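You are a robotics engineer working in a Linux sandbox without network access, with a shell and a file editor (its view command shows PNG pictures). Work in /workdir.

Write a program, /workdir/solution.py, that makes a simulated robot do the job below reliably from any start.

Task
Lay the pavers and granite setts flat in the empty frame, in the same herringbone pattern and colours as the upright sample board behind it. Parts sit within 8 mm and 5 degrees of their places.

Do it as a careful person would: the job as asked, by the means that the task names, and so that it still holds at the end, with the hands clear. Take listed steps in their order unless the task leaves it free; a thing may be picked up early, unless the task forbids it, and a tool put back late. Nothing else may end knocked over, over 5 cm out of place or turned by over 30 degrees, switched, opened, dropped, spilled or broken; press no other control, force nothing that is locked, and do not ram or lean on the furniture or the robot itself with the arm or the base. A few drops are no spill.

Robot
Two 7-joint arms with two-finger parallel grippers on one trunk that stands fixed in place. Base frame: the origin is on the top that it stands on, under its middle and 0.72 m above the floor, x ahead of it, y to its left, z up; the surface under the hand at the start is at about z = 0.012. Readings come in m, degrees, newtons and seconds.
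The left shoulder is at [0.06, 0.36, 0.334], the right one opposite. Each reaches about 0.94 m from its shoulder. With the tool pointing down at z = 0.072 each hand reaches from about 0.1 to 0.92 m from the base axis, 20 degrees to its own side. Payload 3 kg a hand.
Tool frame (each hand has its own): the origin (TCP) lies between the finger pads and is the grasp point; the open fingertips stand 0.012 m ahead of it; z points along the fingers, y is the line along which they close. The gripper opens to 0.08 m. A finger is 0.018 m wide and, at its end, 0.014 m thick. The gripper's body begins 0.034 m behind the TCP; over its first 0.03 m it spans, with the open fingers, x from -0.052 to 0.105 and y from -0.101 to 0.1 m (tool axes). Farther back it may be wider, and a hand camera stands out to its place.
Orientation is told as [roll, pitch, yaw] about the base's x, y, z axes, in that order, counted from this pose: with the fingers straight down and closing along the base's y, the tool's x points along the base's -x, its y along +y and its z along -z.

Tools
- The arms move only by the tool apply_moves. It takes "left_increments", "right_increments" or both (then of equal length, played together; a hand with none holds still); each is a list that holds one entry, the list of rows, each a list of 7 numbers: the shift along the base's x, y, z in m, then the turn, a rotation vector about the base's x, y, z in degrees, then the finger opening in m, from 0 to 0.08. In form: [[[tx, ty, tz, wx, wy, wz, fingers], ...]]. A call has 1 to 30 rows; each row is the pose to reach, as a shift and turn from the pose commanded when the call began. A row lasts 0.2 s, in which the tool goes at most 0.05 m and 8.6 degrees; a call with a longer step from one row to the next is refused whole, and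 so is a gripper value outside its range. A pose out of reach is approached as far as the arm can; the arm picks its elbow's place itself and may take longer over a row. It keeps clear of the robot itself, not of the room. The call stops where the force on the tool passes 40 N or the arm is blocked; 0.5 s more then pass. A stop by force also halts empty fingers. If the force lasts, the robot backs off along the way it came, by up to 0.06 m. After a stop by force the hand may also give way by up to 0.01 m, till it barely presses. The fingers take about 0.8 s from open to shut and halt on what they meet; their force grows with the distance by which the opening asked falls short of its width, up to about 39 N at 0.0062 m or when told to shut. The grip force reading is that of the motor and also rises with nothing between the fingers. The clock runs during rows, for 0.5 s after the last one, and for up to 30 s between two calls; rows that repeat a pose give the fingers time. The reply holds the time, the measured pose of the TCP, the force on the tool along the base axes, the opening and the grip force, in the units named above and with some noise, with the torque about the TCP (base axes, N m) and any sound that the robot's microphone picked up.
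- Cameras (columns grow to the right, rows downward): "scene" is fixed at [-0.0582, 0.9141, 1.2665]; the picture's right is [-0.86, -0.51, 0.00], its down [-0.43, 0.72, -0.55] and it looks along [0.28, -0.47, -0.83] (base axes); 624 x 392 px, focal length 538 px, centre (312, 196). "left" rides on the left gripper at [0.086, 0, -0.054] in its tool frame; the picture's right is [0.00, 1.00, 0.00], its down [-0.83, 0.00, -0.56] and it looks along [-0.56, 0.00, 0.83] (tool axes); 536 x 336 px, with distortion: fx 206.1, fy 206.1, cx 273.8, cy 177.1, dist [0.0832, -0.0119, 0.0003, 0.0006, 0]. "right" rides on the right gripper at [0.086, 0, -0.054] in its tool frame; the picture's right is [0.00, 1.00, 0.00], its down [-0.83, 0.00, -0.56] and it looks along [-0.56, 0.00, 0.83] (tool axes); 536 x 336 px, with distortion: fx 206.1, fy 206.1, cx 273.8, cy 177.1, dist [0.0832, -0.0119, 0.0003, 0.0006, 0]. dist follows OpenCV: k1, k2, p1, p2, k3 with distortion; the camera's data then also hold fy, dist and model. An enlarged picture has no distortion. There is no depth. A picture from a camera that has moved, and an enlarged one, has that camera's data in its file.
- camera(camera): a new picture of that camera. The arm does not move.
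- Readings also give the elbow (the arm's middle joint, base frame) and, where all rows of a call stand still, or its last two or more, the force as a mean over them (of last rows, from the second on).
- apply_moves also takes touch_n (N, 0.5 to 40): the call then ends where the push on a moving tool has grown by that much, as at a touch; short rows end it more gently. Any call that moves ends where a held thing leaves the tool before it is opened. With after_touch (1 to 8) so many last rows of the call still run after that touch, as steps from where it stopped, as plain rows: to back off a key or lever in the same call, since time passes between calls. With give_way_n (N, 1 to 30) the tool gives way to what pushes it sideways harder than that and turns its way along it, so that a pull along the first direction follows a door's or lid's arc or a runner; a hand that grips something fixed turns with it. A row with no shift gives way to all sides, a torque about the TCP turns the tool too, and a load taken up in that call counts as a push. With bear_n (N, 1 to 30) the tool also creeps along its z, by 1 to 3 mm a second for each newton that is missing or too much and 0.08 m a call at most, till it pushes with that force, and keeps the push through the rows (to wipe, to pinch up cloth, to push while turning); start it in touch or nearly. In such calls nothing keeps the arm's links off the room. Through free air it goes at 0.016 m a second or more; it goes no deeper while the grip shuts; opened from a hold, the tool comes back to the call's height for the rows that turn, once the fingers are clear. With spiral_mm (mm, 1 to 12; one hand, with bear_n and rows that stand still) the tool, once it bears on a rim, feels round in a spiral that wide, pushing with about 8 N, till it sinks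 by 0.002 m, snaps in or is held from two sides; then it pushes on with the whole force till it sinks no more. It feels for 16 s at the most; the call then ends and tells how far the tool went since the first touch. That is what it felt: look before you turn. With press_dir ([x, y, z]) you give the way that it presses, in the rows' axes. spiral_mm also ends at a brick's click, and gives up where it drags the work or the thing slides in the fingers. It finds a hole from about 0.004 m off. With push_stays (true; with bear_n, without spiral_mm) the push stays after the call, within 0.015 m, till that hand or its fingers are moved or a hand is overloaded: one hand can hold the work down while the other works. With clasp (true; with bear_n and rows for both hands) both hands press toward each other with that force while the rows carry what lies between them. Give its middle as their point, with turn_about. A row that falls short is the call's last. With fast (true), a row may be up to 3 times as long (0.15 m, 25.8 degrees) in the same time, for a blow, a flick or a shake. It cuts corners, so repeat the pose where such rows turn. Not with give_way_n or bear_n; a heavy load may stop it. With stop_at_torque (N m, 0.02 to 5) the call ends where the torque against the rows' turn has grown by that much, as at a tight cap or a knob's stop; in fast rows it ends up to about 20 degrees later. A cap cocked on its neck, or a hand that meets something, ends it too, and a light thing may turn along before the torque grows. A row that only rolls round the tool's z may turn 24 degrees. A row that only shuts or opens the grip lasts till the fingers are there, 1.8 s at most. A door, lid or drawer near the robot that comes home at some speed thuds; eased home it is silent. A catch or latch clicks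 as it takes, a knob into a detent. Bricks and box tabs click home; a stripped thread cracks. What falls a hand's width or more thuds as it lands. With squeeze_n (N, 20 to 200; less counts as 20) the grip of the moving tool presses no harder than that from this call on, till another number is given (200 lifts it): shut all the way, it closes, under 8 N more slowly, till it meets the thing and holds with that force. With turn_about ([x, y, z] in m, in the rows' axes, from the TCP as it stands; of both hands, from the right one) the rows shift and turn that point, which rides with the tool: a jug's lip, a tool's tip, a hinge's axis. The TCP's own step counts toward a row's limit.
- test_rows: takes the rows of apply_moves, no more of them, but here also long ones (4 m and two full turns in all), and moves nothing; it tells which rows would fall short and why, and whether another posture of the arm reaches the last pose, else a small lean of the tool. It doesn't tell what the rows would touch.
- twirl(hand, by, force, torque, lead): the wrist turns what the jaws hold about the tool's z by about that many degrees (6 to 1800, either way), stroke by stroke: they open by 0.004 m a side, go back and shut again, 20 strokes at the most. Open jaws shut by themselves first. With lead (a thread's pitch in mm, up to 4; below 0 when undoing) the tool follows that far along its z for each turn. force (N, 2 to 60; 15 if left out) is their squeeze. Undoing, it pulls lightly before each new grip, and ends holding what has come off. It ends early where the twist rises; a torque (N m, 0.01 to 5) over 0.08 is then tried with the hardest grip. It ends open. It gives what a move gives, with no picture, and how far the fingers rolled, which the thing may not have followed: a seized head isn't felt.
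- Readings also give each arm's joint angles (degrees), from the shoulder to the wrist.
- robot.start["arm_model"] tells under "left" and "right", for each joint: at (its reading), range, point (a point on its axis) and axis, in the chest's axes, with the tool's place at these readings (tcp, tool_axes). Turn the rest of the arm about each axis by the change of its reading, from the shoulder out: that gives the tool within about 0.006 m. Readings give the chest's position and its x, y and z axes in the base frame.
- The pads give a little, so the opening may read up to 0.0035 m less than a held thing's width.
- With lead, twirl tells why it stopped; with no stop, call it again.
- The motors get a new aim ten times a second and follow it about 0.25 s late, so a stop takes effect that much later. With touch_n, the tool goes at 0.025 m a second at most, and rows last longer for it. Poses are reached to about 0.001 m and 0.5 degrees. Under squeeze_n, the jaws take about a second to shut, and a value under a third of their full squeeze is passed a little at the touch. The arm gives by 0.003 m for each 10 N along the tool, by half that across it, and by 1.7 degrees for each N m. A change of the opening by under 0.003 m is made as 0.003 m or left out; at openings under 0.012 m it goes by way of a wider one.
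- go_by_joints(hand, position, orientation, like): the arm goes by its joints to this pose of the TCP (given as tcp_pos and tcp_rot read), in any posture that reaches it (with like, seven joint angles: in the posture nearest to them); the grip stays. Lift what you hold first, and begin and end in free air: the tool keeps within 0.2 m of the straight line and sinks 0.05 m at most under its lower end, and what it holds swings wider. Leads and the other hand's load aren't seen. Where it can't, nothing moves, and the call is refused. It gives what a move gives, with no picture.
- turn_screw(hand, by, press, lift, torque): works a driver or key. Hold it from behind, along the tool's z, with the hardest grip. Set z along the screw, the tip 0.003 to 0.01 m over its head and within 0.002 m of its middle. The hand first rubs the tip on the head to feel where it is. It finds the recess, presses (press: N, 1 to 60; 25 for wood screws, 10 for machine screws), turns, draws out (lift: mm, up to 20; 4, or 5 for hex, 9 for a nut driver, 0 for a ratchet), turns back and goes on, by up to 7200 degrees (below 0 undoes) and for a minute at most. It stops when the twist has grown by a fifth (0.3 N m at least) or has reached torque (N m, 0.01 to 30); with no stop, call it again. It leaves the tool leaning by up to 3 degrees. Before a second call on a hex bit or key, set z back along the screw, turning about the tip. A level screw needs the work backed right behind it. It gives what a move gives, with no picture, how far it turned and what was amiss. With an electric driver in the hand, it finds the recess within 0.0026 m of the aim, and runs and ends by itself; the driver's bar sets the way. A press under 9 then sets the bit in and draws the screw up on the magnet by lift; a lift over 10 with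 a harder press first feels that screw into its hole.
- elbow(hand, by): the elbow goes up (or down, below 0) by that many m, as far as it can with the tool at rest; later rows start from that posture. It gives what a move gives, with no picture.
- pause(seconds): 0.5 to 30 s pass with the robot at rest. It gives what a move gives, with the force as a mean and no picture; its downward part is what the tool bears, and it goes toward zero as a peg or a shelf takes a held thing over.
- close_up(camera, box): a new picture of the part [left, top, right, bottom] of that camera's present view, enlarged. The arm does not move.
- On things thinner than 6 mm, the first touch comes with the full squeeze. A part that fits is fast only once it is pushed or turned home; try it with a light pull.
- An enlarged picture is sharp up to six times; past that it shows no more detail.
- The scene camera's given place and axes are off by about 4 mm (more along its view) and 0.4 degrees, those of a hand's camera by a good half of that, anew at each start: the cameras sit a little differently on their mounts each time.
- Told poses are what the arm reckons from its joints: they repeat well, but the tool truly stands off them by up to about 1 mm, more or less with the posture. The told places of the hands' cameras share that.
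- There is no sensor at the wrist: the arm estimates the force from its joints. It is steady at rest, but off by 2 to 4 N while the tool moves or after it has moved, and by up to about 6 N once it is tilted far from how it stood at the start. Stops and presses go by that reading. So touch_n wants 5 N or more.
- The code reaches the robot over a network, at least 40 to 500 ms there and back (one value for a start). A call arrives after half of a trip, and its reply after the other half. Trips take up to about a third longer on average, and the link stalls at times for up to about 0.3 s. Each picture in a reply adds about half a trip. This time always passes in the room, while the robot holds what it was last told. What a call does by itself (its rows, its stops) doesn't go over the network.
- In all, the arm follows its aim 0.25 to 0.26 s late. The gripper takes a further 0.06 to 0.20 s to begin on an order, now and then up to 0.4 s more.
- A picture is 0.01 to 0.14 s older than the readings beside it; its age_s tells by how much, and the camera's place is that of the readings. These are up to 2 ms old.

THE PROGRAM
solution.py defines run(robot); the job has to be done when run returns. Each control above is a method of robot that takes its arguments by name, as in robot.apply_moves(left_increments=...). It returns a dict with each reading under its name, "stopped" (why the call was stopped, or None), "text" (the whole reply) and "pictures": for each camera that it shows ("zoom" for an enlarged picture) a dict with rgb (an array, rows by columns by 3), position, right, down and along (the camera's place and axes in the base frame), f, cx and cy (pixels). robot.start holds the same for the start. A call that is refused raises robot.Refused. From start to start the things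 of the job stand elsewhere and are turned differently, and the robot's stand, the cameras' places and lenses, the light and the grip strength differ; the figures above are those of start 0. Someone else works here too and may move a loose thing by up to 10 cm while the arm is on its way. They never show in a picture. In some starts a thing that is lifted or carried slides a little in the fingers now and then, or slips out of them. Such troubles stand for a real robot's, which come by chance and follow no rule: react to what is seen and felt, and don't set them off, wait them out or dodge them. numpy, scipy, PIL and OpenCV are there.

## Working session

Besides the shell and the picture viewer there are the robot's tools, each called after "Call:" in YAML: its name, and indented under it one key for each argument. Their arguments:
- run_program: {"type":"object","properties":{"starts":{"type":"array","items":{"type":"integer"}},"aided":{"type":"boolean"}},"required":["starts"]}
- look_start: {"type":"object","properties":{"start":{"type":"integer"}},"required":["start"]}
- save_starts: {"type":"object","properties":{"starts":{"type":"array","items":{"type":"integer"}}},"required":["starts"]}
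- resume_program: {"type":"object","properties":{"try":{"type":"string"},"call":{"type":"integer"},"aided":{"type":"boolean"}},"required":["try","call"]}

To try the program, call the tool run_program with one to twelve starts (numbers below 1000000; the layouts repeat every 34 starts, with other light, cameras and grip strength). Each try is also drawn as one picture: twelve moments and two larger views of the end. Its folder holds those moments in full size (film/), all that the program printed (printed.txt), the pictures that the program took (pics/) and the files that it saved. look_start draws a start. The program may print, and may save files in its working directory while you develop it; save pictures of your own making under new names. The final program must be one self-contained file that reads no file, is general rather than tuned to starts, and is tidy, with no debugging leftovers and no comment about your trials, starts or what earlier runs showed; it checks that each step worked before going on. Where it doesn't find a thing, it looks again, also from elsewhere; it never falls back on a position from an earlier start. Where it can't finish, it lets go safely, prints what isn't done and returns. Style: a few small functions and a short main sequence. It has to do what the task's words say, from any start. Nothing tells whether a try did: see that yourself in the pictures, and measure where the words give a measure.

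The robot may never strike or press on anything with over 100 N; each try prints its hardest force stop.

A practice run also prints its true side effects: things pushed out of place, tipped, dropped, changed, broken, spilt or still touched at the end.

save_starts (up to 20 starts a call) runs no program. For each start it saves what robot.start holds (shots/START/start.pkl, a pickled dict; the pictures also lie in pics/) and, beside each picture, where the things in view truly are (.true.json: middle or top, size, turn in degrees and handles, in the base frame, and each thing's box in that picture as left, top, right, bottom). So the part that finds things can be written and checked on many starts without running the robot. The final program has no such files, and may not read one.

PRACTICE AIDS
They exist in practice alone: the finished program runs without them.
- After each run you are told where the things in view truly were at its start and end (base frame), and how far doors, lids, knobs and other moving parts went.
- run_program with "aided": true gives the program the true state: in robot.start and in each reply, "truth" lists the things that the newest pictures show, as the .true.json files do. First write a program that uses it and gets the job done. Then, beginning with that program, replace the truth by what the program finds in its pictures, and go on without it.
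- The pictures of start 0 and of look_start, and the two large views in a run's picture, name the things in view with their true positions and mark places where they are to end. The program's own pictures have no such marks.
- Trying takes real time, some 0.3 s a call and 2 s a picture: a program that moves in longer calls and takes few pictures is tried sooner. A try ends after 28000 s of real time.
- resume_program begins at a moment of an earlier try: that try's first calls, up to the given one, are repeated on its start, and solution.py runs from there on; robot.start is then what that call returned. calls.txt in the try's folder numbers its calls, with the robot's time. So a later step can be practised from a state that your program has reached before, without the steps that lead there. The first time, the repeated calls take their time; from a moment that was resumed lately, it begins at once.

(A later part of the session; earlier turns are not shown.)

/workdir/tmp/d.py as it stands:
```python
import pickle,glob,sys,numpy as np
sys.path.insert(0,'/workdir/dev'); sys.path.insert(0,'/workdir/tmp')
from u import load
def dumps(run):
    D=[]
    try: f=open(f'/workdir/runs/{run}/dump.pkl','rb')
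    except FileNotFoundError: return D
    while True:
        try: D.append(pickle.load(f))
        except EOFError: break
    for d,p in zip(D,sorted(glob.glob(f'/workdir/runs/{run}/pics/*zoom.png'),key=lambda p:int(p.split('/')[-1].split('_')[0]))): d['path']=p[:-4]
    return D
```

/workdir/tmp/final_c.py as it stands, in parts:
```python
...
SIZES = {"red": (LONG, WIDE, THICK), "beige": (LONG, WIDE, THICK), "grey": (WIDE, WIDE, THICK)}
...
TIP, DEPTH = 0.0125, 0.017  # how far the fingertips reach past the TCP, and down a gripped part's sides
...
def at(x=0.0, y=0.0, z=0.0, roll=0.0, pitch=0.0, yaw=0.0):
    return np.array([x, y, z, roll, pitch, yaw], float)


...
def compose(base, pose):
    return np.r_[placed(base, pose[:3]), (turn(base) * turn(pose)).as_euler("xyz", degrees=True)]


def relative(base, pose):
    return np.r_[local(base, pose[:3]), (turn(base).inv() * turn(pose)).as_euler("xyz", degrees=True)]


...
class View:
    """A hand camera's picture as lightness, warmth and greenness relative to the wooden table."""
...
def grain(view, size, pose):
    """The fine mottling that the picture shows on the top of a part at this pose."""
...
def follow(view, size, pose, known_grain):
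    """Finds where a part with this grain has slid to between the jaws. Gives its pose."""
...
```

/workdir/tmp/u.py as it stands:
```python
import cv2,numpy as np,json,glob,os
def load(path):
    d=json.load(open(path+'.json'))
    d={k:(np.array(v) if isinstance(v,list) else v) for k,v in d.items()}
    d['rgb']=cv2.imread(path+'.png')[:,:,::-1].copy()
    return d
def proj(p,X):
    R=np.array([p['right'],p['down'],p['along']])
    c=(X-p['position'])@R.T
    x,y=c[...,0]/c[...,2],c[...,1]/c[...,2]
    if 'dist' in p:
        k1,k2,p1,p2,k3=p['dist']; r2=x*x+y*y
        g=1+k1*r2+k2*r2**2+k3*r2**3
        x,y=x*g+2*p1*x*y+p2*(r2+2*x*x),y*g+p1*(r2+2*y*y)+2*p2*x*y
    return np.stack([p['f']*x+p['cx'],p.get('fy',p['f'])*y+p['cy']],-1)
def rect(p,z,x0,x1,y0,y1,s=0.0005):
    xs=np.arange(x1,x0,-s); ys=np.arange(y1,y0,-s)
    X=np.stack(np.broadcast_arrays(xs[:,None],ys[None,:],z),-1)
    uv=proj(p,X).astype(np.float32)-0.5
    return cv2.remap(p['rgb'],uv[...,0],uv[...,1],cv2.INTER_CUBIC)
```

Call:
run_program:
  starts: [400,401,402,403,404,405,406,407,408,409,410,411]

```text
start 400: the program ran to its end; ended at 779 s after 461 calls; force stops 0; side effects: none; picture: runs/043_start400/film.png
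truly, at the start (base frame, m): granite sett middle [0.258, 0.09, 0.015], turned -94.0 degrees; beige paver middle [0.58, -0.407, 0.015], turned 11.0 degrees; beige paver middle [0.571, -0.212, 0.015], turned 23.0 degrees; granite sett middle [0.254, 0.001, 0.015], turned -106.0 degrees; red paver middle [0.381, 0.434, 0.015], turned 11.0 degrees; red paver middle [0.504, 0.518, 0.015], turned 101.0 degrees; red paver middle [0.394, 0.322, 0.015], turned 5.0 degrees; red paver middle [0.422, -0.194, 0.015], turned 1.0 degrees; granite sett middle [0.18, 0.139, 0.015], turned -70.0 degrees; beige paver middle [0.294, 0.54, 0.015], turned -176.0 degrees; beige paver middle [0.651, 0.283, 0.015], turned 5.0 degrees; beige paver middle [0.577, -0.316, 0.015], turned -4.0 degrees; granite sett middle [0.177, 0.027, 0.015], turned -176.0 degrees; red paver middle [0.399, -0.432, 0.015], turned 162.0 degrees; red paver middle [0.413, -0.319, 0.015], turned -10.0 degrees; granite sett middle [0.283, -0.21, 0.015], turned -35.0 degrees
truly, at the end (base frame, m): granite sett middle [0.503, -0.104, 0.027], turned -89.0 degrees; beige paver middle [0.478, 0.153, 0.027], turned 0.0 degrees; beige paver middle [0.427, 0.205, 0.027], turned 0.0 degrees; granite sett middle [0.452, -0.105, 0.027], turned -89.0 degrees; red paver middle [0.348, 0.179, 0.027], turned -90.0 degrees; red paver middle [0.504, 0.024, 0.027], turned 90.0 degrees; red paver middle [0.401, 0.128, 0.027], turned -90.0 degrees; red paver middle [0.35, -0.028, 0.027], turned 91.0 degrees; granite sett middle [0.504, 0.204, 0.027], turned -179.0 degrees; beige paver middle [0.427, -0.002, 0.027], turned 179.0 degrees; beige paver middle [0.478, -0.053, 0.027], turned 0.0 degrees; beige paver middle [0.376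, 0.05, 0.027], turned 0.0 degrees; granite sett middle [0.35, 0.102, 0.027], turned -179.0 degrees; granite sett middle [0.35, -0.106, 0.027], turned -89.0 degrees; red paver middle [0.401, -0.081, 0.027], turned -89.0 degrees; red paver middle [0.452, 0.075, 0.027], turned 90.0 degrees
All parts are laid.

start 401: the program ran to its end; ended at 791 s after 478 calls; force stops 0; side effects: none; picture: runs/043_start401/film.png
truly, at the start (base frame, m): granite sett middle [0.194, 0.148, 0.015], turned -86.0 degrees; beige paver middle [0.514, -0.379, 0.015], turned 26.0 degrees; beige paver middle [0.505, -0.145, 0.015], turned 27.0 degrees; granite sett middle [0.228, 0.069, 0.015], turned -97.0 degrees; red paver middle [0.365, 0.455, 0.015], turned 1.0 degrees; red paver middle [0.514, 0.497, 0.015], turned 126.0 degrees; red paver middle [0.352, 0.384, 0.015], turned 0.0 degrees; red paver middle [0.373, -0.166, 0.015], turned -22.0 degrees; granite sett middle [0.202, 0.226, 0.015], turned -90.0 degrees; beige paver middle [0.28, 0.566, 0.015], turned 2.0 degrees; beige paver middle [0.513, 0.344, 0.015], turned -156.0 degrees; beige paver middle [0.513, -0.291, 0.015], turned 0.0 degrees; granite sett middle [0.187, -0.047, 0.015], turned -76.0 degrees; granite sett middle [0.083, 0.196, 0.015], turned -66.0 degrees; red paver middle [0.336, -0.341, 0.015], turned -11.0 degrees; red paver middle [0.341, -0.256, 0.015], turned 5.0 degrees
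truly, at the end (base frame, m): granite sett middle [0.299, 0.152, 0.027], turned -180.0 degrees; beige paver middle [0.325, 0.101, 0.027], turned 0.0 degrees; beige paver middle [0.376, 0.255, 0.027], turned 0.0 degrees; granite sett middle [0.401, -0.056, 0.027], turned -90.0 degrees; red paver middle [0.351, -0.028, 0.027], turned -90.0 degrees; red paver middle [0.454, 0.075, 0.027], turned 90.0 degrees; red paver middle [0.298, 0.024, 0.027], turned 89.0 degrees; red paver middle [0.402, 0.126, 0.027], turned -90.0 degrees; granite sett middle [0.451, -0.053, 0.027], turned -90.0 degrees; beige paver middle [0.427, 0.205, 0.027], turned 0.0 degrees; beige paver middle [0.428, -0.001, 0.027], turned -180.0 degrees; beige paver middle [0.376, 0.05, 0.027], turned 0.0 degrees; granite sett middle [0.453, 0.151, 0.027], turned 1.0 degrees; granite sett middle [0.298, -0.057, 0.027], turned -180.0 degrees; red paver middle [0.3, 0.229, 0.027], turned -90.0 degrees; red paver middle [0.351, 0.178, 0.027], turned -90.0 degrees
All parts are laid.

start 402: the program ran to its end; ended at 923 s after 487 calls; force stops 0; side effects: none; picture: runs/043_start402/film.png
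truly, at the start (base frame, m): granite sett middle [0.219, 0.141, 0.015], turned -81.0 degrees; beige paver middle [0.542, -0.366, 0.015], turned 37.0 degrees; beige paver middle [0.558, -0.152, 0.015], turned 20.0 degrees; granite sett middle [0.258, 0.067, 0.015], turned -76.0 degrees; red paver middle [0.474, 0.459, 0.015], turned 1.0 degrees; red paver middle [0.605, 0.534, 0.015], turned -34.0 degrees; red paver middle [0.371, 0.382, 0.015], turned -8.0 degrees; red paver middle [0.425, -0.175, 0.015], turned -11.0 degrees; granite sett middle [0.222, 0.229, 0.015], turned -166.0 degrees; beige paver middle [0.315, 0.561, 0.015], turned 29.0 degrees; beige paver middle [0.619, 0.36, 0.015], turned 93.0 degrees; beige paver middle [0.599, -0.261, 0.015], turned 9.0 degrees; granite sett middle [0.211, -0.025, 0.015], turned -114.0 degrees; granite sett middle [0.254, 0.329, 0.015], turned -54.0 degrees; red paver middle [0.377, -0.336, 0.015], turned -4.0 degrees; red paver middle [0.42, -0.265, 0.015], turned -2.0 degrees
truly, at the end (base frame, m): granite sett middle [0.503, 0.152, 0.027], turned -180.0 degrees; beige paver middle [0.427, 0.255, 0.027], turned 0.0 degrees; beige paver middle [0.478, -0.001, 0.027], turned 0.0 degrees; granite sett middle [0.349, 0.152, 0.027], turned -91.0 degrees; red paver middle [0.452, 0.126, 0.027], turned -90.0 degrees; red paver middle [0.504, 0.075, 0.027], turned -90.0 degrees; red paver middle [0.401, 0.178, 0.027], turned -90.0 degrees; red paver middle [0.35, 0.23, 0.027], turned -90.0 degrees; granite sett middle [0.452, -0.054, 0.027], turned 90.0 degrees; beige paver middle [0.427, 0.05, 0.027], turned 0.0 degrees; beige paver middle [0.478, 0.204, 0.027], turned -180.0 degrees; beige paver middle [0.375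, 0.101, 0.027], turned 0.0 degrees; granite sett middle [0.502, -0.056, 0.027], turned -90.0 degrees; granite sett middle [0.347, -0.054, 0.027], turned -92.0 degrees; red paver middle [0.349, 0.024, 0.027], turned 89.0 degrees; red paver middle [0.401, -0.028, 0.027], turned 91.0 degrees
All parts are laid.

start 403: the program ran to its end; ended at 772 s after 448 calls; force stops 1, the hardest at 40 N; side effects: none; picture: runs/043_start403/film.png
truly, at the start (base frame, m): granite sett middle [0.271, 0.19, 0.015], turned -99.0 degrees; beige paver middle [0.593, -0.318, 0.015], turned -100.0 degrees; beige paver middle [0.566, -0.119, 0.015], turned -1.0 degrees; granite sett middle [0.25, 0.11, 0.015], turned -91.0 degrees; red paver middle [0.397, 0.504, 0.015], turned -8.0 degrees; red paver middle [0.601, 0.534, 0.015], turned -95.0 degrees; red paver middle [0.404, 0.411, 0.015], turned 8.0 degrees; red paver middle [0.396, -0.118, 0.015], turned -13.0 degrees; granite sett middle [0.236, 0.286, 0.015], turned -62.0 degrees; beige paver middle [0.416, 0.59, 0.015], turned -1.0 degrees; beige paver middle [0.631, 0.412, 0.015], turned -25.0 degrees; beige paver middle [0.565, -0.204, 0.015], turned -5.0 degrees; granite sett middle [0.258, 0.033, 0.015], turned -9.0 degrees; granite sett middle [0.249, 0.45, 0.015], turned -48.0 degrees; red paver middle [0.448, -0.333, 0.015], turned 5.0 degrees; red paver middle [0.383, -0.236, 0.015], turned -173.0 degrees
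truly, at the end (base frame, m): granite sett middle [0.452, -0.006, 0.027], turned -90.0 degrees; beige paver middle [0.428, 0.305, 0.027], turned 180.0 degrees; beige paver middle [0.376, 0.15, 0.027], turned 0.0 degrees; granite sett middle [0.349, 0.2, 0.027], turned -180.0 degrees; red paver middle [0.402, 0.022, 0.027], turned -90.0 degrees; red paver middle [0.503, 0.125, 0.027], turned -90.0 degrees; red paver middle [0.35, 0.073, 0.027], turned -90.0 degrees; red paver middle [0.453, 0.177, 0.027], turned -90.0 degrees; granite sett middle [0.503, 0.202, 0.027], turned -180.0 degrees; beige paver middle [0.427, 0.1, 0.027], turned 0.0 degrees; beige paver middle [0.478, 0.048, 0.027], turned 0.0 degrees; beige paver middle [0.477, 0.254, 0.027], turned 0.0 degrees; granite sett middle [0.502, -0.004, 0.027], turned 0.0 degrees; granite sett middle [0.351, -0.004, 0.027], turned 90.0 degrees; red paver middle [0.401, 0.228, 0.027], turned 90.0 degrees; red paver middle [0.349, 0.279, 0.027], turned -90.0 degrees
All parts are laid.

start 404: the program ran to its end; ended at 669 s after 398 calls; force stops 0; side effects: none; picture: runs/043_start404/film.png
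truly, at the start (base frame, m): granite sett middle [0.205, 0.092, 0.015], turned -79.0 degrees; beige paver middle [0.571, -0.4, 0.015], turned 26.0 degrees; beige paver middle [0.563, -0.188, 0.015], turned 8.0 degrees; granite sett middle [0.226, 0.015, 0.015], turned -73.0 degrees; red paver middle [0.387, 0.41, 0.015], turned -7.0 degrees; red paver middle [0.626, 0.506, 0.015], turned 32.0 degrees; red paver middle [0.398, 0.29, 0.015], turned 18.0 degrees; red paver middle [0.42, -0.214, 0.015], turned 23.0 degrees; granite sett middle [0.238, 0.162, 0.015], turned -90.0 degrees; beige paver middle [0.44, 0.488, 0.015], turned 8.0 degrees; beige paver middle [0.546, 0.272, 0.015], turned -13.0 degrees; beige paver middle [0.557, -0.267, 0.015], turned 0.0 degrees; granite sett middle [0.224, -0.077, 0.015], turned -76.0 degrees; granite sett middle [0.269, 0.322, 0.015], turned -99.0 degrees; red paver middle [0.335, -0.401, 0.015], turned -28.0 degrees; red paver middle [0.415, -0.305, 0.015], turned -2.0 degrees
truly, at the end (base frame, m): granite sett middle [0.503, 0.102, 0.027], turned 180.0 degrees; beige paver middle [0.427, 0.205, 0.027], turned 0.0 degrees; beige paver middle [0.427, -0.001, 0.027], turned 1.0 degrees; granite sett middle [0.503, -0.106, 0.027], turned 0.0 degrees; red paver middle [0.504, 0.025, 0.027], turned -90.0 degrees; red paver middle [0.453, 0.076, 0.027], turned 90.0 degrees; red paver middle [0.35, -0.026, 0.027], turned -89.0 degrees; red paver middle [0.401, 0.128, 0.027], turned 90.0 degrees; granite sett middle [0.351, 0.101, 0.027], turned -180.0 degrees; beige paver middle [0.478, 0.154, 0.027], turned 0.0 degrees; beige paver middle [0.478, -0.052, 0.027], turned 0.0 degrees; beige paver middle [0.375, 0.051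, 0.027], turned 0.0 degrees; granite sett middle [0.503, 0.205, 0.027], turned 0.0 degrees; granite sett middle [0.351, -0.104, 0.027], turned -177.0 degrees; red paver middle [0.402, -0.079, 0.027], turned -89.0 degrees; red paver middle [0.349, 0.179, 0.027], turned 89.0 degrees
All parts are laid.

start 405: the program ran to its end; ended at 808 s after 456 calls; force stops 0; side effects: none; picture: runs/043_start405/film.png
truly, at the start (base frame, m): granite sett middle [0.209, 0.094, 0.015], turned 127.0 degrees; beige paver middle [0.566, -0.376, 0.015], turned 1.0 degrees; beige paver middle [0.584, -0.2, 0.015], turned 71.0 degrees; granite sett middle [0.217, 0.016, 0.015], turned -84.0 degrees; red paver middle [0.378, 0.396, 0.015], turned -1.0 degrees; red paver middle [0.553, 0.429, 0.015], turned -2.0 degrees; red paver middle [0.388, 0.317, 0.015], turned -5.0 degrees; red paver middle [0.427, -0.208, 0.015], turned 9.0 degrees; granite sett middle [0.247, 0.175, 0.015], turned -89.0 degrees; beige paver middle [0.392, 0.468, 0.015], turned 0.0 degrees; beige paver middle [0.542, 0.341, 0.015], turned -28.0 degrees; beige paver middle [0.543, -0.306, 0.015], turned 3.0 degrees; granite sett middle [0.266, -0.069, 0.015], turned -87.0 degrees; granite sett middle [0.208, 0.262, 0.015], turned -102.0 degrees; red paver middle [0.346, -0.408, 0.015], turned -3.0 degrees; red paver middle [0.345, -0.315, 0.015], turned -25.0 degrees
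truly, at the end (base frame, m): granite sett middle [0.503, 0.204, 0.027], turned 0.0 degrees; beige paver middle [0.426, -0.001, 0.027], turned 0.0 degrees; beige paver middle [0.425, 0.205, 0.027], turned 0.0 degrees; granite sett middle [0.502, 0.101, 0.027], turned -180.0 degrees; red paver middle [0.401, -0.079, 0.027], turned -90.0 degrees; red paver middle [0.503, 0.024, 0.027], turned -89.0 degrees; red paver middle [0.349, 0.179, 0.027], turned -90.0 degrees; red paver middle [0.401, 0.128, 0.027], turned 90.0 degrees; granite sett middle [0.451, -0.104, 0.027], turned -89.0 degrees; beige paver middle [0.375, 0.051, 0.027], turned 0.0 degrees; beige paver middle [0.477, 0.154, 0.027], turned 0.0 degrees; beige paver middle [0.477, -0.053, 0.027], turned 0.0 degrees; granite sett middle [0.502, -0.105, 0.027], turned -91.0 degrees; granite sett middle [0.347, -0.103, 0.027], turned 90.0 degrees; red paver middle [0.35, -0.027, 0.027], turned 90.0 degrees; red paver middle [0.452, 0.075, 0.027], turned -90.0 degrees
All parts are laid.

start 406: the program ran to its end; ended at 792 s after 689 calls; force stops 0; side effects: none; picture: runs/043_start406/film.png
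truly, at the start (base frame, m): granite sett middle [0.27, 0.194, 0.015], turned -98.0 degrees; beige paver middle [0.574, -0.306, 0.015], turned -130.0 degrees; beige paver middle [0.55, -0.103, 0.015], turned -15.0 degrees; granite sett middle [0.222, 0.111, 0.015], turned 9.0 degrees; red paver middle [0.4, 0.514, 0.015], turned 2.0 degrees; red paver middle [0.555, 0.564, 0.015], turned 35.0 degrees; red paver middle [0.41, 0.418, 0.015], turned 28.0 degrees; red paver middle [0.385, -0.108, 0.015], turned -16.0 degrees; granite sett middle [0.207, 0.277, 0.015], turned 37.0 degrees; beige paver middle [0.309, 0.601, 0.015], turned 21.0 degrees; beige paver middle [0.634, 0.42, 0.015], turned 16.0 degrees; beige paver middle [0.569, -0.206, 0.015], turned -6.0 degrees; granite sett middle [0.238, 0.023, 0.015], turned -94.0 degrees; granite sett middle [0.212, 0.386, 0.015], turned 58.0 degrees; red paver middle [0.353, -0.318, 0.015], turned -3.0 degrees; red paver middle [0.421, -0.209, 0.015], turned 4.0 degrees
truly, at the end (base frame, m): granite sett middle [0.502, -0.003, 0.027], turned -90.0 degrees; beige paver middle [0.428, 0.304, 0.027], turned -180.0 degrees; beige paver middle [0.478, 0.254, 0.027], turned 0.0 degrees; granite sett middle [0.504, 0.305, 0.027], turned -90.0 degrees; red paver middle [0.452, 0.176, 0.027], turned -90.0 degrees; red paver middle [0.503, 0.124, 0.027], turned 90.0 degrees; red paver middle [0.401, 0.227, 0.027], turned -89.0 degrees; red paver middle [0.401, 0.022, 0.027], turned -90.0 degrees; granite sett middle [0.452, -0.005, 0.027], turned -90.0 degrees; beige paver middle [0.426, 0.099, 0.027], turned 0.0 degrees; beige paver middle [0.478, 0.048, 0.027], turned 0.0 degrees; beige paver middle [0.375, 0.15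, 0.027], turned 1.0 degrees; granite sett middle [0.349, 0.201, 0.027], turned -180.0 degrees; granite sett middle [0.346, -0.004, 0.027], turned 90.0 degrees; red paver middle [0.349, 0.28, 0.027], turned -90.0 degrees; red paver middle [0.35, 0.074, 0.027], turned 90.0 degrees
All parts are laid.

start 407: the program ran to its end; ended at 699 s after 431 calls; force stops 0; side effects: none; picture: runs/043_start407/film.png
truly, at the start (base frame, m): granite sett middle [0.274, 0.09, 0.015], turned -70.0 degrees; beige paver middle [0.553, -0.401, 0.015], turned 10.0 degrees; beige paver middle [0.552, -0.211, 0.015], turned -6.0 degrees; granite sett middle [0.22, 0.005, 0.015], turned -61.0 degrees; red paver middle [0.434, 0.398, 0.015], turned -7.0 degrees; red paver middle [0.65, 0.407, 0.015], turned 102.0 degrees; red paver middle [0.389, 0.29, 0.015], turned 8.0 degrees; red paver middle [0.381, -0.216, 0.015], turned 7.0 degrees; granite sett middle [0.268, 0.183, 0.015], turned -119.0 degrees; beige paver middle [0.352, 0.514, 0.015], turned -8.0 degrees; beige paver middle [0.593, 0.281, 0.015], turned 24.0 degrees; beige paver middle [0.57, -0.297, 0.015], turned 19.0 degrees; granite sett middle [0.232, -0.079, 0.015], turned -81.0 degrees; granite sett middle [0.226, 0.272, 0.015], turned 153.0 degrees; red paver middle [0.314, -0.414, 0.015], turned 71.0 degrees; red paver middle [0.426, -0.33, 0.015], turned 3.0 degrees
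truly, at the end (base frame, m): granite sett middle [0.503, 0.102, 0.027], turned -90.0 degrees; beige paver middle [0.375, 0.051, 0.027], turned 1.0 degrees; beige paver middle [0.427, 0.0, 0.027], turned 0.0 degrees; granite sett middle [0.349, 0.102, 0.027], turned -1.0 degrees; red paver middle [0.453, 0.077, 0.027], turned -90.0 degrees; red paver middle [0.504, 0.025, 0.027], turned 90.0 degrees; red paver middle [0.349, -0.027, 0.027], turned -91.0 degrees; red paver middle [0.348, 0.18, 0.027], turned 90.0 degrees; granite sett middle [0.454, -0.105, 0.027], turned -90.0 degrees; beige paver middle [0.426, 0.205, 0.027], turned 0.0 degrees; beige paver middle [0.478, -0.052, 0.027], turned 0.0 degrees; beige paver middle [0.477, 0.154, 0.027], turned 0.0 degrees; granite sett middle [0.504, 0.206, 0.027], turned 0.0 degrees; granite sett middle [0.35, -0.103, 0.027], turned -2.0 degrees; red paver middle [0.402, -0.077, 0.027], turned 92.0 degrees; red paver middle [0.401, 0.128, 0.027], turned 90.0 degrees
All parts are laid.

start 408: the program ran to its end; ended at 739 s after 532 calls; force stops 0; side effects: none; picture: runs/043_start408/film.png
truly, at the start (base frame, m): granite sett middle [0.221, 0.184, 0.015], turned 72.0 degrees; beige paver middle [0.586, -0.324, 0.015], turned -10.0 degrees; beige paver middle [0.595, -0.106, 0.015], turned 25.0 degrees; granite sett middle [0.254, 0.102, 0.015], turned -92.0 degrees; red paver middle [0.415, 0.505, 0.015], turned 1.0 degrees; red paver middle [0.639, 0.537, 0.015], turned -15.0 degrees; red paver middle [0.347, 0.405, 0.015], turned 30.0 degrees; red paver middle [0.451, -0.104, 0.015], turned -2.0 degrees; granite sett middle [0.199, 0.262, 0.015], turned -104.0 degrees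; beige paver middle [0.375, 0.606, 0.015], turned -37.0 degrees; beige paver middle [0.557, 0.41, 0.015], turned 47.0 degrees; beige paver middle [0.586, -0.219, 0.015], turned -18.0 degrees; granite sett middle [0.226, 0.022, 0.015], turned -109.0 degrees; granite sett middle [0.235, 0.401, 0.015], turned -74.0 degrees; red paver middle [0.422, -0.29, 0.015], turned -7.0 degrees; red paver middle [0.299, -0.137, 0.015], turned -26.0 degrees
truly, at the end (base frame, m): granite sett middle [0.503, 0.305, 0.027], turned 0.0 degrees; beige paver middle [0.478, 0.254, 0.027], turned 0.0 degrees; beige paver middle [0.427, 0.099, 0.027], turned 0.0 degrees; granite sett middle [0.348, 0.203, 0.027], turned -90.0 degrees; red paver middle [0.401, 0.227, 0.027], turned -90.0 degrees; red paver middle [0.452, 0.176, 0.027], turned -90.0 degrees; red paver middle [0.351, 0.073, 0.027], turned -90.0 degrees; red paver middle [0.402, 0.022, 0.027], turned 90.0 degrees; granite sett middle [0.452, -0.005, 0.027], turned 91.0 degrees; beige paver middle [0.427, 0.305, 0.027], turned 0.0 degrees; beige paver middle [0.478, 0.049, 0.027], turned -180.0 degrees; beige paver middle [0.374, 0.15, 0.027], turned -1.0 degrees; granite sett middle [0.504, 0.203, 0.027], turned -180.0 degrees; granite sett middle [0.347, -0.005, 0.027], turned -90.0 degrees; red paver middle [0.35, 0.279, 0.027], turned 90.0 degrees; red paver middle [0.504, 0.125, 0.027], turned -90.0 degrees
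All parts are laid.

start 409: the program ran to its end; ended at 899 s after 508 calls; force stops 0; side effects: none; picture: runs/043_start409/film.png
truly, at the start (base frame, m): granite sett middle [0.212, 0.085, 0.015], turned -82.0 degrees; beige paver middle [0.59, -0.412, 0.015], turned 171.0 degrees; beige paver middle [0.605, -0.192, 0.015], turned -2.0 degrees; granite sett middle [0.234, 0.012, 0.015], turned -84.0 degrees; red paver middle [0.353, 0.408, 0.015], turned -10.0 degrees; red paver middle [0.601, 0.483, 0.015], turned 20.0 degrees; red paver middle [0.35, 0.326, 0.015], turned -9.0 degrees; red paver middle [0.373, -0.207, 0.015], turned 35.0 degrees; granite sett middle [0.223, 0.216, 0.015], turned -114.0 degrees; beige paver middle [0.449, 0.526, 0.015], turned -13.0 degrees; beige paver middle [0.607, 0.349, 0.015], turned -24.0 degrees; beige paver middle [0.593, -0.301, 0.015], turned -4.0 degrees; granite sett middle [0.26, -0.059, 0.015], turned -89.0 degrees; granite sett middle [0.241, 0.361, 0.015], turned 169.0 degrees; red paver middle [0.433, -0.388, 0.015], turned -5.0 degrees; red paver middle [0.35, -0.31, 0.015], turned 4.0 degrees
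truly, at the end (base frame, m): granite sett middle [0.504, 0.205, 0.027], turned -180.0 degrees; beige paver middle [0.375, 0.05, 0.027], turned 180.0 degrees; beige paver middle [0.426, -0.001, 0.027], turned 0.0 degrees; granite sett middle [0.351, 0.101, 0.027], turned 179.0 degrees; red paver middle [0.401, -0.078, 0.027], turned -89.0 degrees; red paver middle [0.453, 0.076, 0.027], turned -90.0 degrees; red paver middle [0.349, -0.027, 0.027], turned 89.0 degrees; red paver middle [0.504, 0.025, 0.027], turned 90.0 degrees; granite sett middle [0.503, 0.102, 0.027], turned -180.0 degrees; beige paver middle [0.478, 0.155, 0.027], turned 0.0 degrees; beige paver middle [0.478, -0.051, 0.027], turned 0.0 degrees; beige paver middle [0.427, 0.205, 0.027], turned 0.0 degrees; granite sett middle [0.452, -0.103, 0.027], turned -90.0 degrees; granite sett middle [0.349, -0.103, 0.027], turned 0.0 degrees; red paver middle [0.401, 0.127, 0.027], turned 90.0 degrees; red paver middle [0.349, 0.179, 0.027], turned 89.0 degrees
All parts are laid.

start 410: the program ran to its end; ended at 937 s after 467 calls; force stops 0; side effects: none; picture: runs/043_start410/film.png
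truly, at the start (base frame, m): granite sett middle [0.226, 0.186, 0.015], turned -93.0 degrees; beige paver middle [0.539, -0.306, 0.015], turned 39.0 degrees; beige paver middle [0.54, -0.124, 0.015], turned -10.0 degrees; granite sett middle [0.259, 0.106, 0.015], turned -76.0 degrees; red paver middle [0.39, 0.498, 0.015], turned 0.0 degrees; red paver middle [0.592, 0.567, 0.015], turned -55.0 degrees; red paver middle [0.389, 0.418, 0.015], turned -10.0 degrees; red paver middle [0.409, -0.099, 0.015], turned -33.0 degrees; granite sett middle [0.247, 0.283, 0.015], turned -75.0 degrees; beige paver middle [0.47, 0.6, 0.015], turned 161.0 degrees; beige paver middle [0.623, 0.388, 0.015], turned -8.0 degrees; beige paver middle [0.543, -0.207, 0.015], turned -1.0 degrees; granite sett middle [0.24, 0.018, 0.015], turned -75.0 degrees; granite sett middle [0.277, 0.446, 0.015], turned -155.0 degrees; red paver middle [0.362, -0.313, 0.015], turned -22.0 degrees; red paver middle [0.369, -0.209, 0.015], turned -18.0 degrees
truly, at the end (base frame, m): granite sett middle [0.502, 0.202, 0.027], turned 180.0 degrees; beige paver middle [0.425, 0.305, 0.027], turned 0.0 degrees; beige paver middle [0.427, 0.1, 0.027], turned 0.0 degrees; granite sett middle [0.349, 0.202, 0.027], turned -91.0 degrees; red paver middle [0.401, 0.022, 0.027], turned -90.0 degrees; red paver middle [0.503, 0.126, 0.027], turned -90.0 degrees; red paver middle [0.349, 0.074, 0.027], turned -90.0 degrees; red paver middle [0.348, 0.279, 0.027], turned -89.0 degrees; granite sett middle [0.451, -0.005, 0.027], turned -91.0 degrees; beige paver middle [0.477, 0.254, 0.027], turned -179.0 degrees; beige paver middle [0.477, 0.048, 0.027], turned 0.0 degrees; beige paver middle [0.375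, 0.151, 0.027], turned -1.0 degrees; granite sett middle [0.504, -0.004, 0.027], turned -89.0 degrees; granite sett middle [0.344, -0.003, 0.034], turned -2.0 degrees; red paver middle [0.4, 0.228, 0.027], turned -90.0 degrees; red paver middle [0.452, 0.177, 0.027], turned -90.0 degrees
All parts are laid.

start 411: the program ran to its end; ended at 784 s after 434 calls; force stops 0; side effects: none; picture: runs/043_start411/film.png
truly, at the start (base frame, m): granite sett middle [0.236, 0.082, 0.015], turned -78.0 degrees; beige paver middle [0.562, -0.423, 0.015], turned 12.0 degrees; beige paver middle [0.541, -0.195, 0.015], turned 1.0 degrees; granite sett middle [0.254, 0.01, 0.015], turned -93.0 degrees; red paver middle [0.412, 0.402, 0.015], turned -8.0 degrees; red paver middle [0.572, 0.507, 0.015], turned 29.0 degrees; red paver middle [0.359, 0.3, 0.015], turned 9.0 degrees; red paver middle [0.377, -0.232, 0.015], turned 7.0 degrees; granite sett middle [0.23, 0.166, 0.015], turned -117.0 degrees; beige paver middle [0.404, 0.53, 0.015], turned 6.0 degrees; beige paver middle [0.634, 0.324, 0.015], turned -36.0 degrees; beige paver middle [0.561, -0.305, 0.015], turned -19.0 degrees; granite sett middle [0.21, -0.092, 0.015], turned -118.0 degrees; granite sett middle [0.232, 0.316, 0.015], turned 163.0 degrees; red paver middle [0.349, -0.395, 0.015], turned 6.0 degrees; red paver middle [0.364, -0.309, 0.015], turned 7.0 degrees
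truly, at the end (base frame, m): granite sett middle [0.349, 0.101, 0.027], turned 180.0 degrees; beige paver middle [0.426, 0.204, 0.027], turned 0.0 degrees; beige paver middle [0.478, -0.052, 0.027], turned 0.0 degrees; granite sett middle [0.452, -0.105, 0.027], turned -89.0 degrees; red paver middle [0.452, 0.076, 0.027], turned -90.0 degrees; red paver middle [0.504, 0.024, 0.027], turned -90.0 degrees; red paver middle [0.347, 0.178, 0.027], turned 90.0 degrees; red paver middle [0.401, 0.126, 0.027], turned 90.0 degrees; granite sett middle [0.502, 0.102, 0.027], turned -180.0 degrees; beige paver middle [0.427, 0.0, 0.027], turned 0.0 degrees; beige paver middle [0.478, 0.153, 0.027], turned -1.0 degrees; beige paver middle [0.375, 0.05, 0.027], turned 0.0 degrees; granite sett middle [0.504, 0.204, 0.027], turned -90.0 degrees; granite sett middle [0.35, -0.106, 0.027], turned 0.0 degrees; red paver middle [0.35, -0.027, 0.027], turned 90.0 degrees; red paver middle [0.401, -0.078, 0.027], turned 90.0 degrees
All parts are laid.
```

```bash
cd /workdir; ls runs/043_start410 runs/043_start410/pics | tail -30; tail -45 runs/043_start410/calls.txt | cut -c1-160
```

```text
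433_zoom.json
433_zoom.png
436_zoom.json
436_zoom.png
445_zoom.json
445_zoom.png
451_zoom.json
451_zoom.png
459_zoom.json
459_zoom.png
466_zoom.json
466_zoom.png
470_zoom.json
470_zoom.png
473_zoom.json
473_zoom.png
481_zoom.json
481_zoom.png
495_zoom.json
495_zoom.png
499_zoom.json
499_zoom.png
503_zoom.json
503_zoom.png
511_zoom.json
511_zoom.png
516_zoom.json
516_zoom.png
518_zoom.json
518_zoom.png
423 847.5 s apply_moves
424 850.5 s apply_moves
425 852.0 s apply_moves
426 854.0 s apply_moves
427 855.5 s apply_moves
428 855.9 s test_rows
429 857.4 s apply_moves
430 857.8 s close_up
431 864.5 s apply_moves
432 865.7 s go_by_joints
433 866.1 s test_rows
434 866.7 s test_rows
435 867.1 s test_rows
436 867.5 s test_rows
437 867.9 s test_rows
438 868.4 s test_rows
439 868.9 s test_rows
440 869.3 s test_rows
441 874.9 s apply_moves
442 876.6 s apply_moves
443 877.0 s close_up
444 879.9 s apply_moves
445 882.8 s apply_moves
446 884.6 s apply_moves
447 885.0 s close_up
448 887.1 s apply_moves
449 892.8 s apply_moves
450 894.5 s apply_moves
451 895.0 s close_up
452 898.1 s apply_moves
453 900.9 s apply_moves
454 902.6 s apply_moves
455 904.1 s apply_moves
456 905.6 s apply_moves
457 906.0 s test_rows
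458 907.6 s apply_moves
459 908.0 s close_up
460 912.3 s apply_moves
461 917.6 s go_by_joints
462 922.9 s apply_moves
463 923.3 s close_up
464 928.1 s apply_moves
465 928.5 s close_up
466 935.6 s apply_moves
467 936.9 s go_by_joints
```

View /workdir/runs/043_start410/film.png

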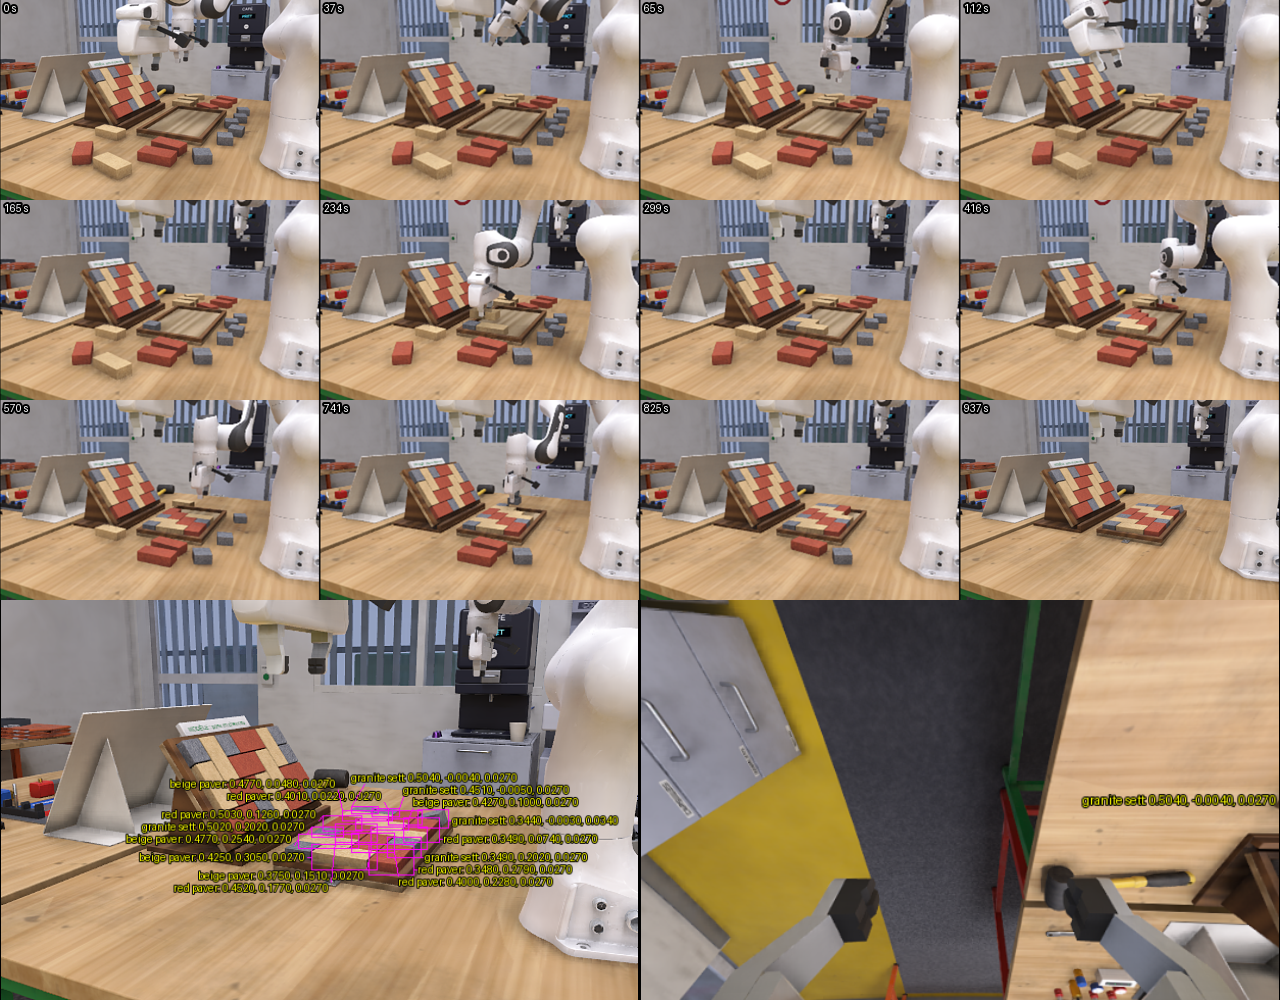

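```bash
cd /workdir && python3 - <<'E'
from PIL import Image
import glob
fs=[f'runs/043_start410/pics/{n}_zoom.png' for n in (495,499,503,511,516,518)]
ims=[Image.open(f).convert('RGB') for f in fs]
print([i.size for i in ims])
w,h=ims[0].size
S=Image.new('RGB',(w*2,h*3))
for k,i in enumerate(ims): S.paste(i,((k%2)*w,(k//2)*h))
S.thumbnail((1800,1800)); S.save('tmp/s410.png')
E
cat runs/043_start410/pics/511_zoom.json | head -c 900; cat tmp/off.py
```

```text
[(536, 332), (536, 332), (536, 332), (536, 332), (536, 332), (536, 332)]
{"position": [0.2446, -0.004, 0.1604], "right": [-0.003, 1.0, 0.002], "down": [0.6463, 0.0003, 0.7631], "along": [0.7631, 0.0035, -0.6463], "f": 213.0, "cx": 273.2, "cy": 174.3, "age_s": 0.032}import sys
sys.path.insert(0,'/workdir'); sys.path.insert(0,'/workdir/tmp')
from d import *
import solution as S
from solution import *
S.log=lambda *a:None
def view(d): return View(load(d['path']),d['mount'],d['bias'],fingers(d['pose'],d['width'],0.004))
class FakeArm(Arm):
    def __init__(self,name):
        self.name,self.side=name,1 if name=='left' else -1
        self.home=at(0.36,0.6*self.side,0.35); self.aim=self.pose=self.home
    def reaches(self,*p): return True
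def site_of(run,i=-1):
    D=dumps(run); fr=Frame(D[-1]['frame'])
    board,places=next(r for r in (read_board(view(d),fr) for d in D if d['by']=='set_up') if r)
    s=Site(fr,board,places); s.parts=[Box(*p) for p in D[i]['parts']]
    return s,D
ARMS=[FakeArm('right'),FakeArm('left')]
```

View /workdir/tmp/s410.png

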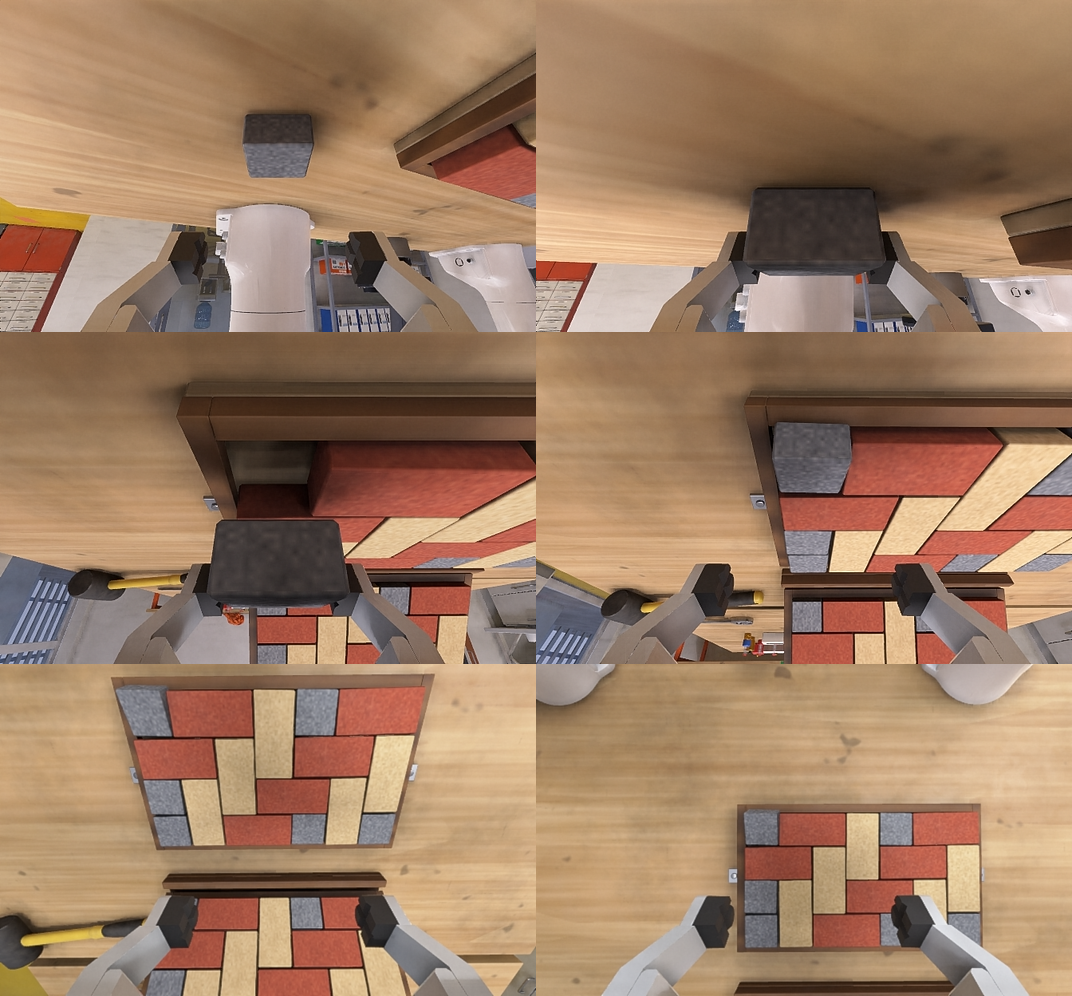

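```bash
cd /workdir && ls runs/043_start410; cat tmp/d.py; cat tmp/ov.py; for n in 495 499 503 511 516 518; do cat runs/043_start410/pics/${n}_zoom.json; echo; done; ls runs/043_start410/pics/*.png | head -22 | xargs -n1 basename | tr '\n' ' '; cat tmp/st.py
```

```text
calls.txt
film
film.png
pics
printed.txt
solution.py
import pickle,glob,sys,numpy as np
sys.path.insert(0,'/workdir/dev'); sys.path.insert(0,'/workdir/tmp')
from u import load
def dumps(run):
    D=[]
    try: f=open(f'/workdir/runs/{run}/dump.pkl','rb')
    except FileNotFoundError: return D
    while True:
        try: D.append(pickle.load(f))
        except EOFError: break
    for d,p in zip(D,sorted(glob.glob(f'/workdir/runs/{run}/pics/*zoom.png'),key=lambda p:int(p.split('/')[-1].split('_')[0]))): d['path']=p[:-4]
    return D
from d import *
from p1_vision import *
def view(d): return View(load(d['path']),d['mount'],d.get('bias',np.zeros(3)),fingers(d['pose'],d['width'],0.004))
KIND={'r':'red','b':'beige','g':'grey'}
def truths(d): return [(Box(KIND[t['name'][0]],SIZES[KIND[t['name'][0]]],at(*t['centre'],yaw=t['yaw'])),t['tilt']) for t in d['truth'] if 'tilt' in t and t['name'].split()[-1] in('paver','sett')]
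def draw(d,boxes,scale=1.5,label=''):
    v=view(d); im=cv2.resize(cv2.imread(d['path']+'.png'),None,fx=scale,fy=scale,interpolation=cv2.INTER_CUBIC)
    for b,c in boxes:
        P=placed(b.pose,np.array([[-1,-1,1],[1,-1,1],[1,1,1],[-1,1,1]])*b.size/2)
        if ((P-v.eye())@v.axes[2]).min()<0.01: continue
        for p in (v.project(P)+0.5)*scale-0.5:
            if abs(p).max()<3000: cv2.circle(im,tuple(int(round(x)) for x in p),2,c,-1)
    cv2.putText(im,label,(5,20),0,0.7,(0,0,255),2)
    return im
def sheet(ims,cols,path='/workdir/tmp/m1.png'):
    while len(ims)%cols: ims.append(ims[0]*0)
    cv2.imwrite(path,np.vstack([np.hstack(ims[i:i+cols]) for i in range(0,len(ims),cols)]))
{"position": [0.4039, 0.5056, 0.1159], "right": [0.408, -0.913, -0.0034], "down": [-0.437, -0.1986, 0.8773], "along": [-0.8017, -0.3564, -0.4799], "f": 213.0, "cx": 273.2, "cy": 174.3, "age_s": 0.042}
{"position": [0.3669, 0.4884, 0.036], "right": [0.4154, -0.9096, 0.001], "down": [-0.44, -0.2, 0.8754], "along": [-0.7961, -0.3641, -0.4833], "f": 213.0, "cx": 273.2, "cy": 174.3, "age_s": 0.017}
{"position": [0.2457, -0.0036, 0.1013], "right": [-0.0005, 1.0, 0.0025], "down": [0.4781, -0.0019, 0.8783], "along": [0.8783, 0.0016, -0.4781], "f": 213.0, "cx": 273.2, "cy": 174.3, "age_s": 0.027}
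{"position": [0.2446, -0.004, 0.1604], "right": [-0.003, 1.0, 0.002], "down": [0.6463, 0.0003, 0.7631], "along": [0.7631, 0.0035, -0.6463], "f": 213.0, "cx": 273.2, "cy": 174.3, "age_s": 0.032}
{"position": [0.3801, 0.1509, 0.3388], "right": [0.0036, 1.0, 0.002], "down": [0.9128, -0.0041, 0.4085], "along": [0.4085, 0.0004, -0.9128], "f": 213.0, "cx": 273.2, "cy": 174.3, "age_s": 0.04}
{"position": [0.3664, 0.0701, 0.3645], "right": [-0.0006, 1.0, 0.0053], "down": [0.9998, 0.0007, -0.019], "along": [-0.019, 0.0052, -0.9998], "f": 213.0, "cx": 273.2, "cy": 174.3, "age_s": 0.034}
000_left.png 000_right.png 000_scene.png 008_zoom.png 010_zoom.png 013_zoom.png 015_zoom.png 018_zoom.png 021_zoom.png 023_zoom.png 031_zoom.png 033_zoom.png 036_zoom.png 038_zoom.png 041_zoom.png 047_zoom.png 049_zoom.png 052_zoom.png 054_zoom.png 060_zoom.png 062_zoom.png 065_zoom.png import glob,re,sys,numpy as np
np.set_printoptions(precision=1,suppress=True,linewidth=200)
def nums(s): return [float(x) for x in re.findall(r'-?\d+\.?\d*(?:e-?\d+)?',s)]
R=[]
for f in sorted(sum([glob.glob(f'/workdir/runs/{r}_start*/log.txt') for r in sys.argv[1:]],[])):
    cur=None
    for n,l in enumerate(open(f)):
        if l.startswith('calibrated right'): fy=nums(l)[1]
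        if l.startswith('CHOOSE'):
            g=re.findall(r'\[([^\]]*)\]',l); cur=dict(f=f.split('/')[-2],n=n,kind=l.split()[3],arm=l.split()[2],grip=nums(g[1]),goal=nums(g[2]),low=[],mv=None,stop=0)
        elif cur is None: continue
        elif l.startswith('MOVE'): cur['mv']=l.split()[1]
        elif l.startswith('  lower'): cur['low'].append(nums(l))
        elif l.startswith('  held'): cur['held']=nums(l)
        elif 'STOP' in l: cur['stop']+=1
        elif l.startswith('PUT') and cur['mv']=='layings' and cur['low'] and 'True' in l:
            o=nums(l); g=cur['goal']; c,s=np.cos(np.radians(g[5])),np.sin(np.radians(g[5]))
            cur['off']=np.array([c*o[0]-s*o[1],s*o[0]+c*o[1],o[5]]); cur['place']=(round((g[0]-0.347)/0.026),round((g[1]-fy+0.156)/0.026)); R.append(cur)
print(len(R))
for p in sorted({r['place'] for r in R},reverse=True):
    S=[r for r in R if r['place']==p]; O=np.array([r['off'] for r in S])
    print(p,S[0]['kind'],len(S),'mean',O.mean(0),'sd',O.std(0),'max',abs(O).max(0),'rise',np.round(np.percentile([r['low'][-1][2] for r in S],[0,50,100])*1e3))
for r in R:
    if abs(r['off'][2])>3 or np.linalg.norm(r['off'][:2])>4: print(r['f'],r['n'],r['kind'],r['arm'],r['place'],r['off'],'grip',np.array(r['grip'])*[1e3,1e3,1e3,1,1,1],'low',r['low'],'held',np.array(r['held'][1:7]),r['stop'])
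```

```bash
cd /workdir && cat tmp/u.py | head -20; cat > tmp/f1.py <<'E'
from off import *
import json
def pic(n): return load(f'/workdir/runs/043_start410/pics/{n:03d}_zoom')
def hand_of(p):
    # hand pose from the camera's place
    A=np.array([p['right'],p['down'],p['along']]); T=np.array([[0,1,0],[-.83,0,-.56],[-.56,0,.83]]); T/=np.linalg.norm(T,axis=1,keepdims=True)
    R=A.T@T; tcp=np.array(p['position'])-R@[.086,0,-.054]
    Rh=R@np.diag([-1,1,-1]); return np.r_[tcp,Rotation.from_matrix(Rh).as_euler('xyz',degrees=True)]
a,b,c=pic(499),pic(503),pic(511)
for p in (a,b,c): print(hand_of(p).round(4))
va,vb=(View(p,np.zeros(6),np.zeros(3),[]) for p in (a,b))
size=np.array(SIZES['grey'])
for depth in (0.017,0.012):
  pih=relative(at(0,0,0.015+TIP-depth,pitch=-27),at())
  pa,pb=compose(hand_of(a),pih),compose(hand_of(b),pih)
  r=follow(vb,size,pb,grain(va,size,pa)); print(depth,pa.round(4),relative(pb,r).round(4))
E
cd tmp && python3 f1.py; grep -n "#D" ../dev/p5_main.py | cut -c1-220
```

```text
import cv2,numpy as np,json,glob,os
def load(path):
    d=json.load(open(path+'.json'))
    d={k:(np.array(v) if isinstance(v,list) else v) for k,v in d.items()}
    d['rgb']=cv2.imread(path+'.png')[:,:,::-1].copy()
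    return d
def proj(p,X):
    R=np.array([p['right'],p['down'],p['along']])
    c=(X-p['position'])@R.T
    x,y=c[...,0]/c[...,2],c[...,1]/c[...,2]
    if 'dist' in p:
        k1,k2,p1,p2,k3=p['dist']; r2=x*x+y*y
        g=1+k1*r2+k2*r2**2+k3*r2**3
        x,y=x*g+2*p1*x*y+p2*(r2+2*x*x),y*g+p1*(r2+2*y*y)+2*p2*x*y
    return np.stack([p['f']*x+p['cx'],p.get('fy',p['f'])*y+p['cy']],-1)
def rect(p,z,x0,x1,y0,y1,s=0.0005):
    xs=np.arange(x1,x0,-s); ys=np.arange(y1,y0,-s)
    X=np.stack(np.broadcast_arrays(xs[:,None],ys[None,:],z),-1)
    uv=proj(p,X).astype(np.float32)-0.5
    return cv2.remap(p['rgb'],uv[...,0],uv[...,1],cv2.INTER_CUBIC)
[ 2.749000e-01  4.464000e-01  2.710000e-02  6.380000e-02 -2.708940e+01
 -1.554833e+02]
[ 3.46900e-01 -3.50000e-03  9.30000e-02  1.59200e-01 -2.74309e+01
 -4.48000e-02]
[ 3.420e-01 -3.700e-03  1.317e-01  1.200e-01 -1.573e+01  1.355e-01]
0.017 [ 2.749000e-01  4.464000e-01  1.660000e-02  5.680000e-02 -8.950000e-02
 -1.554543e+02] [ 1.1600e-02  0.0000e+00 -4.8000e-03  0.0000e+00  4.8648e+00  0.0000e+00]
0.012 [ 2.749000e-01  4.463000e-01  1.160000e-02  5.680000e-02 -8.950000e-02
 -1.554543e+02] [ 3.000e-04  0.000e+00 -1.000e-04 -0.000e+00 -2.435e-01 -0.000e+00]
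9:            log("MOVE", moves.__name__)  #D
18:            log("PUT", part.kind, offset(part, goal) * MM, part in site.parts, "left", len(site.empty()))  #D
20:    log("NO CHOICE", [(p.kind, p.pose.round(3).tolist()) for p in site.loose()], [p.kind for p in site.due()])  #D
57:    robot.camera(camera="scene")  #D
```

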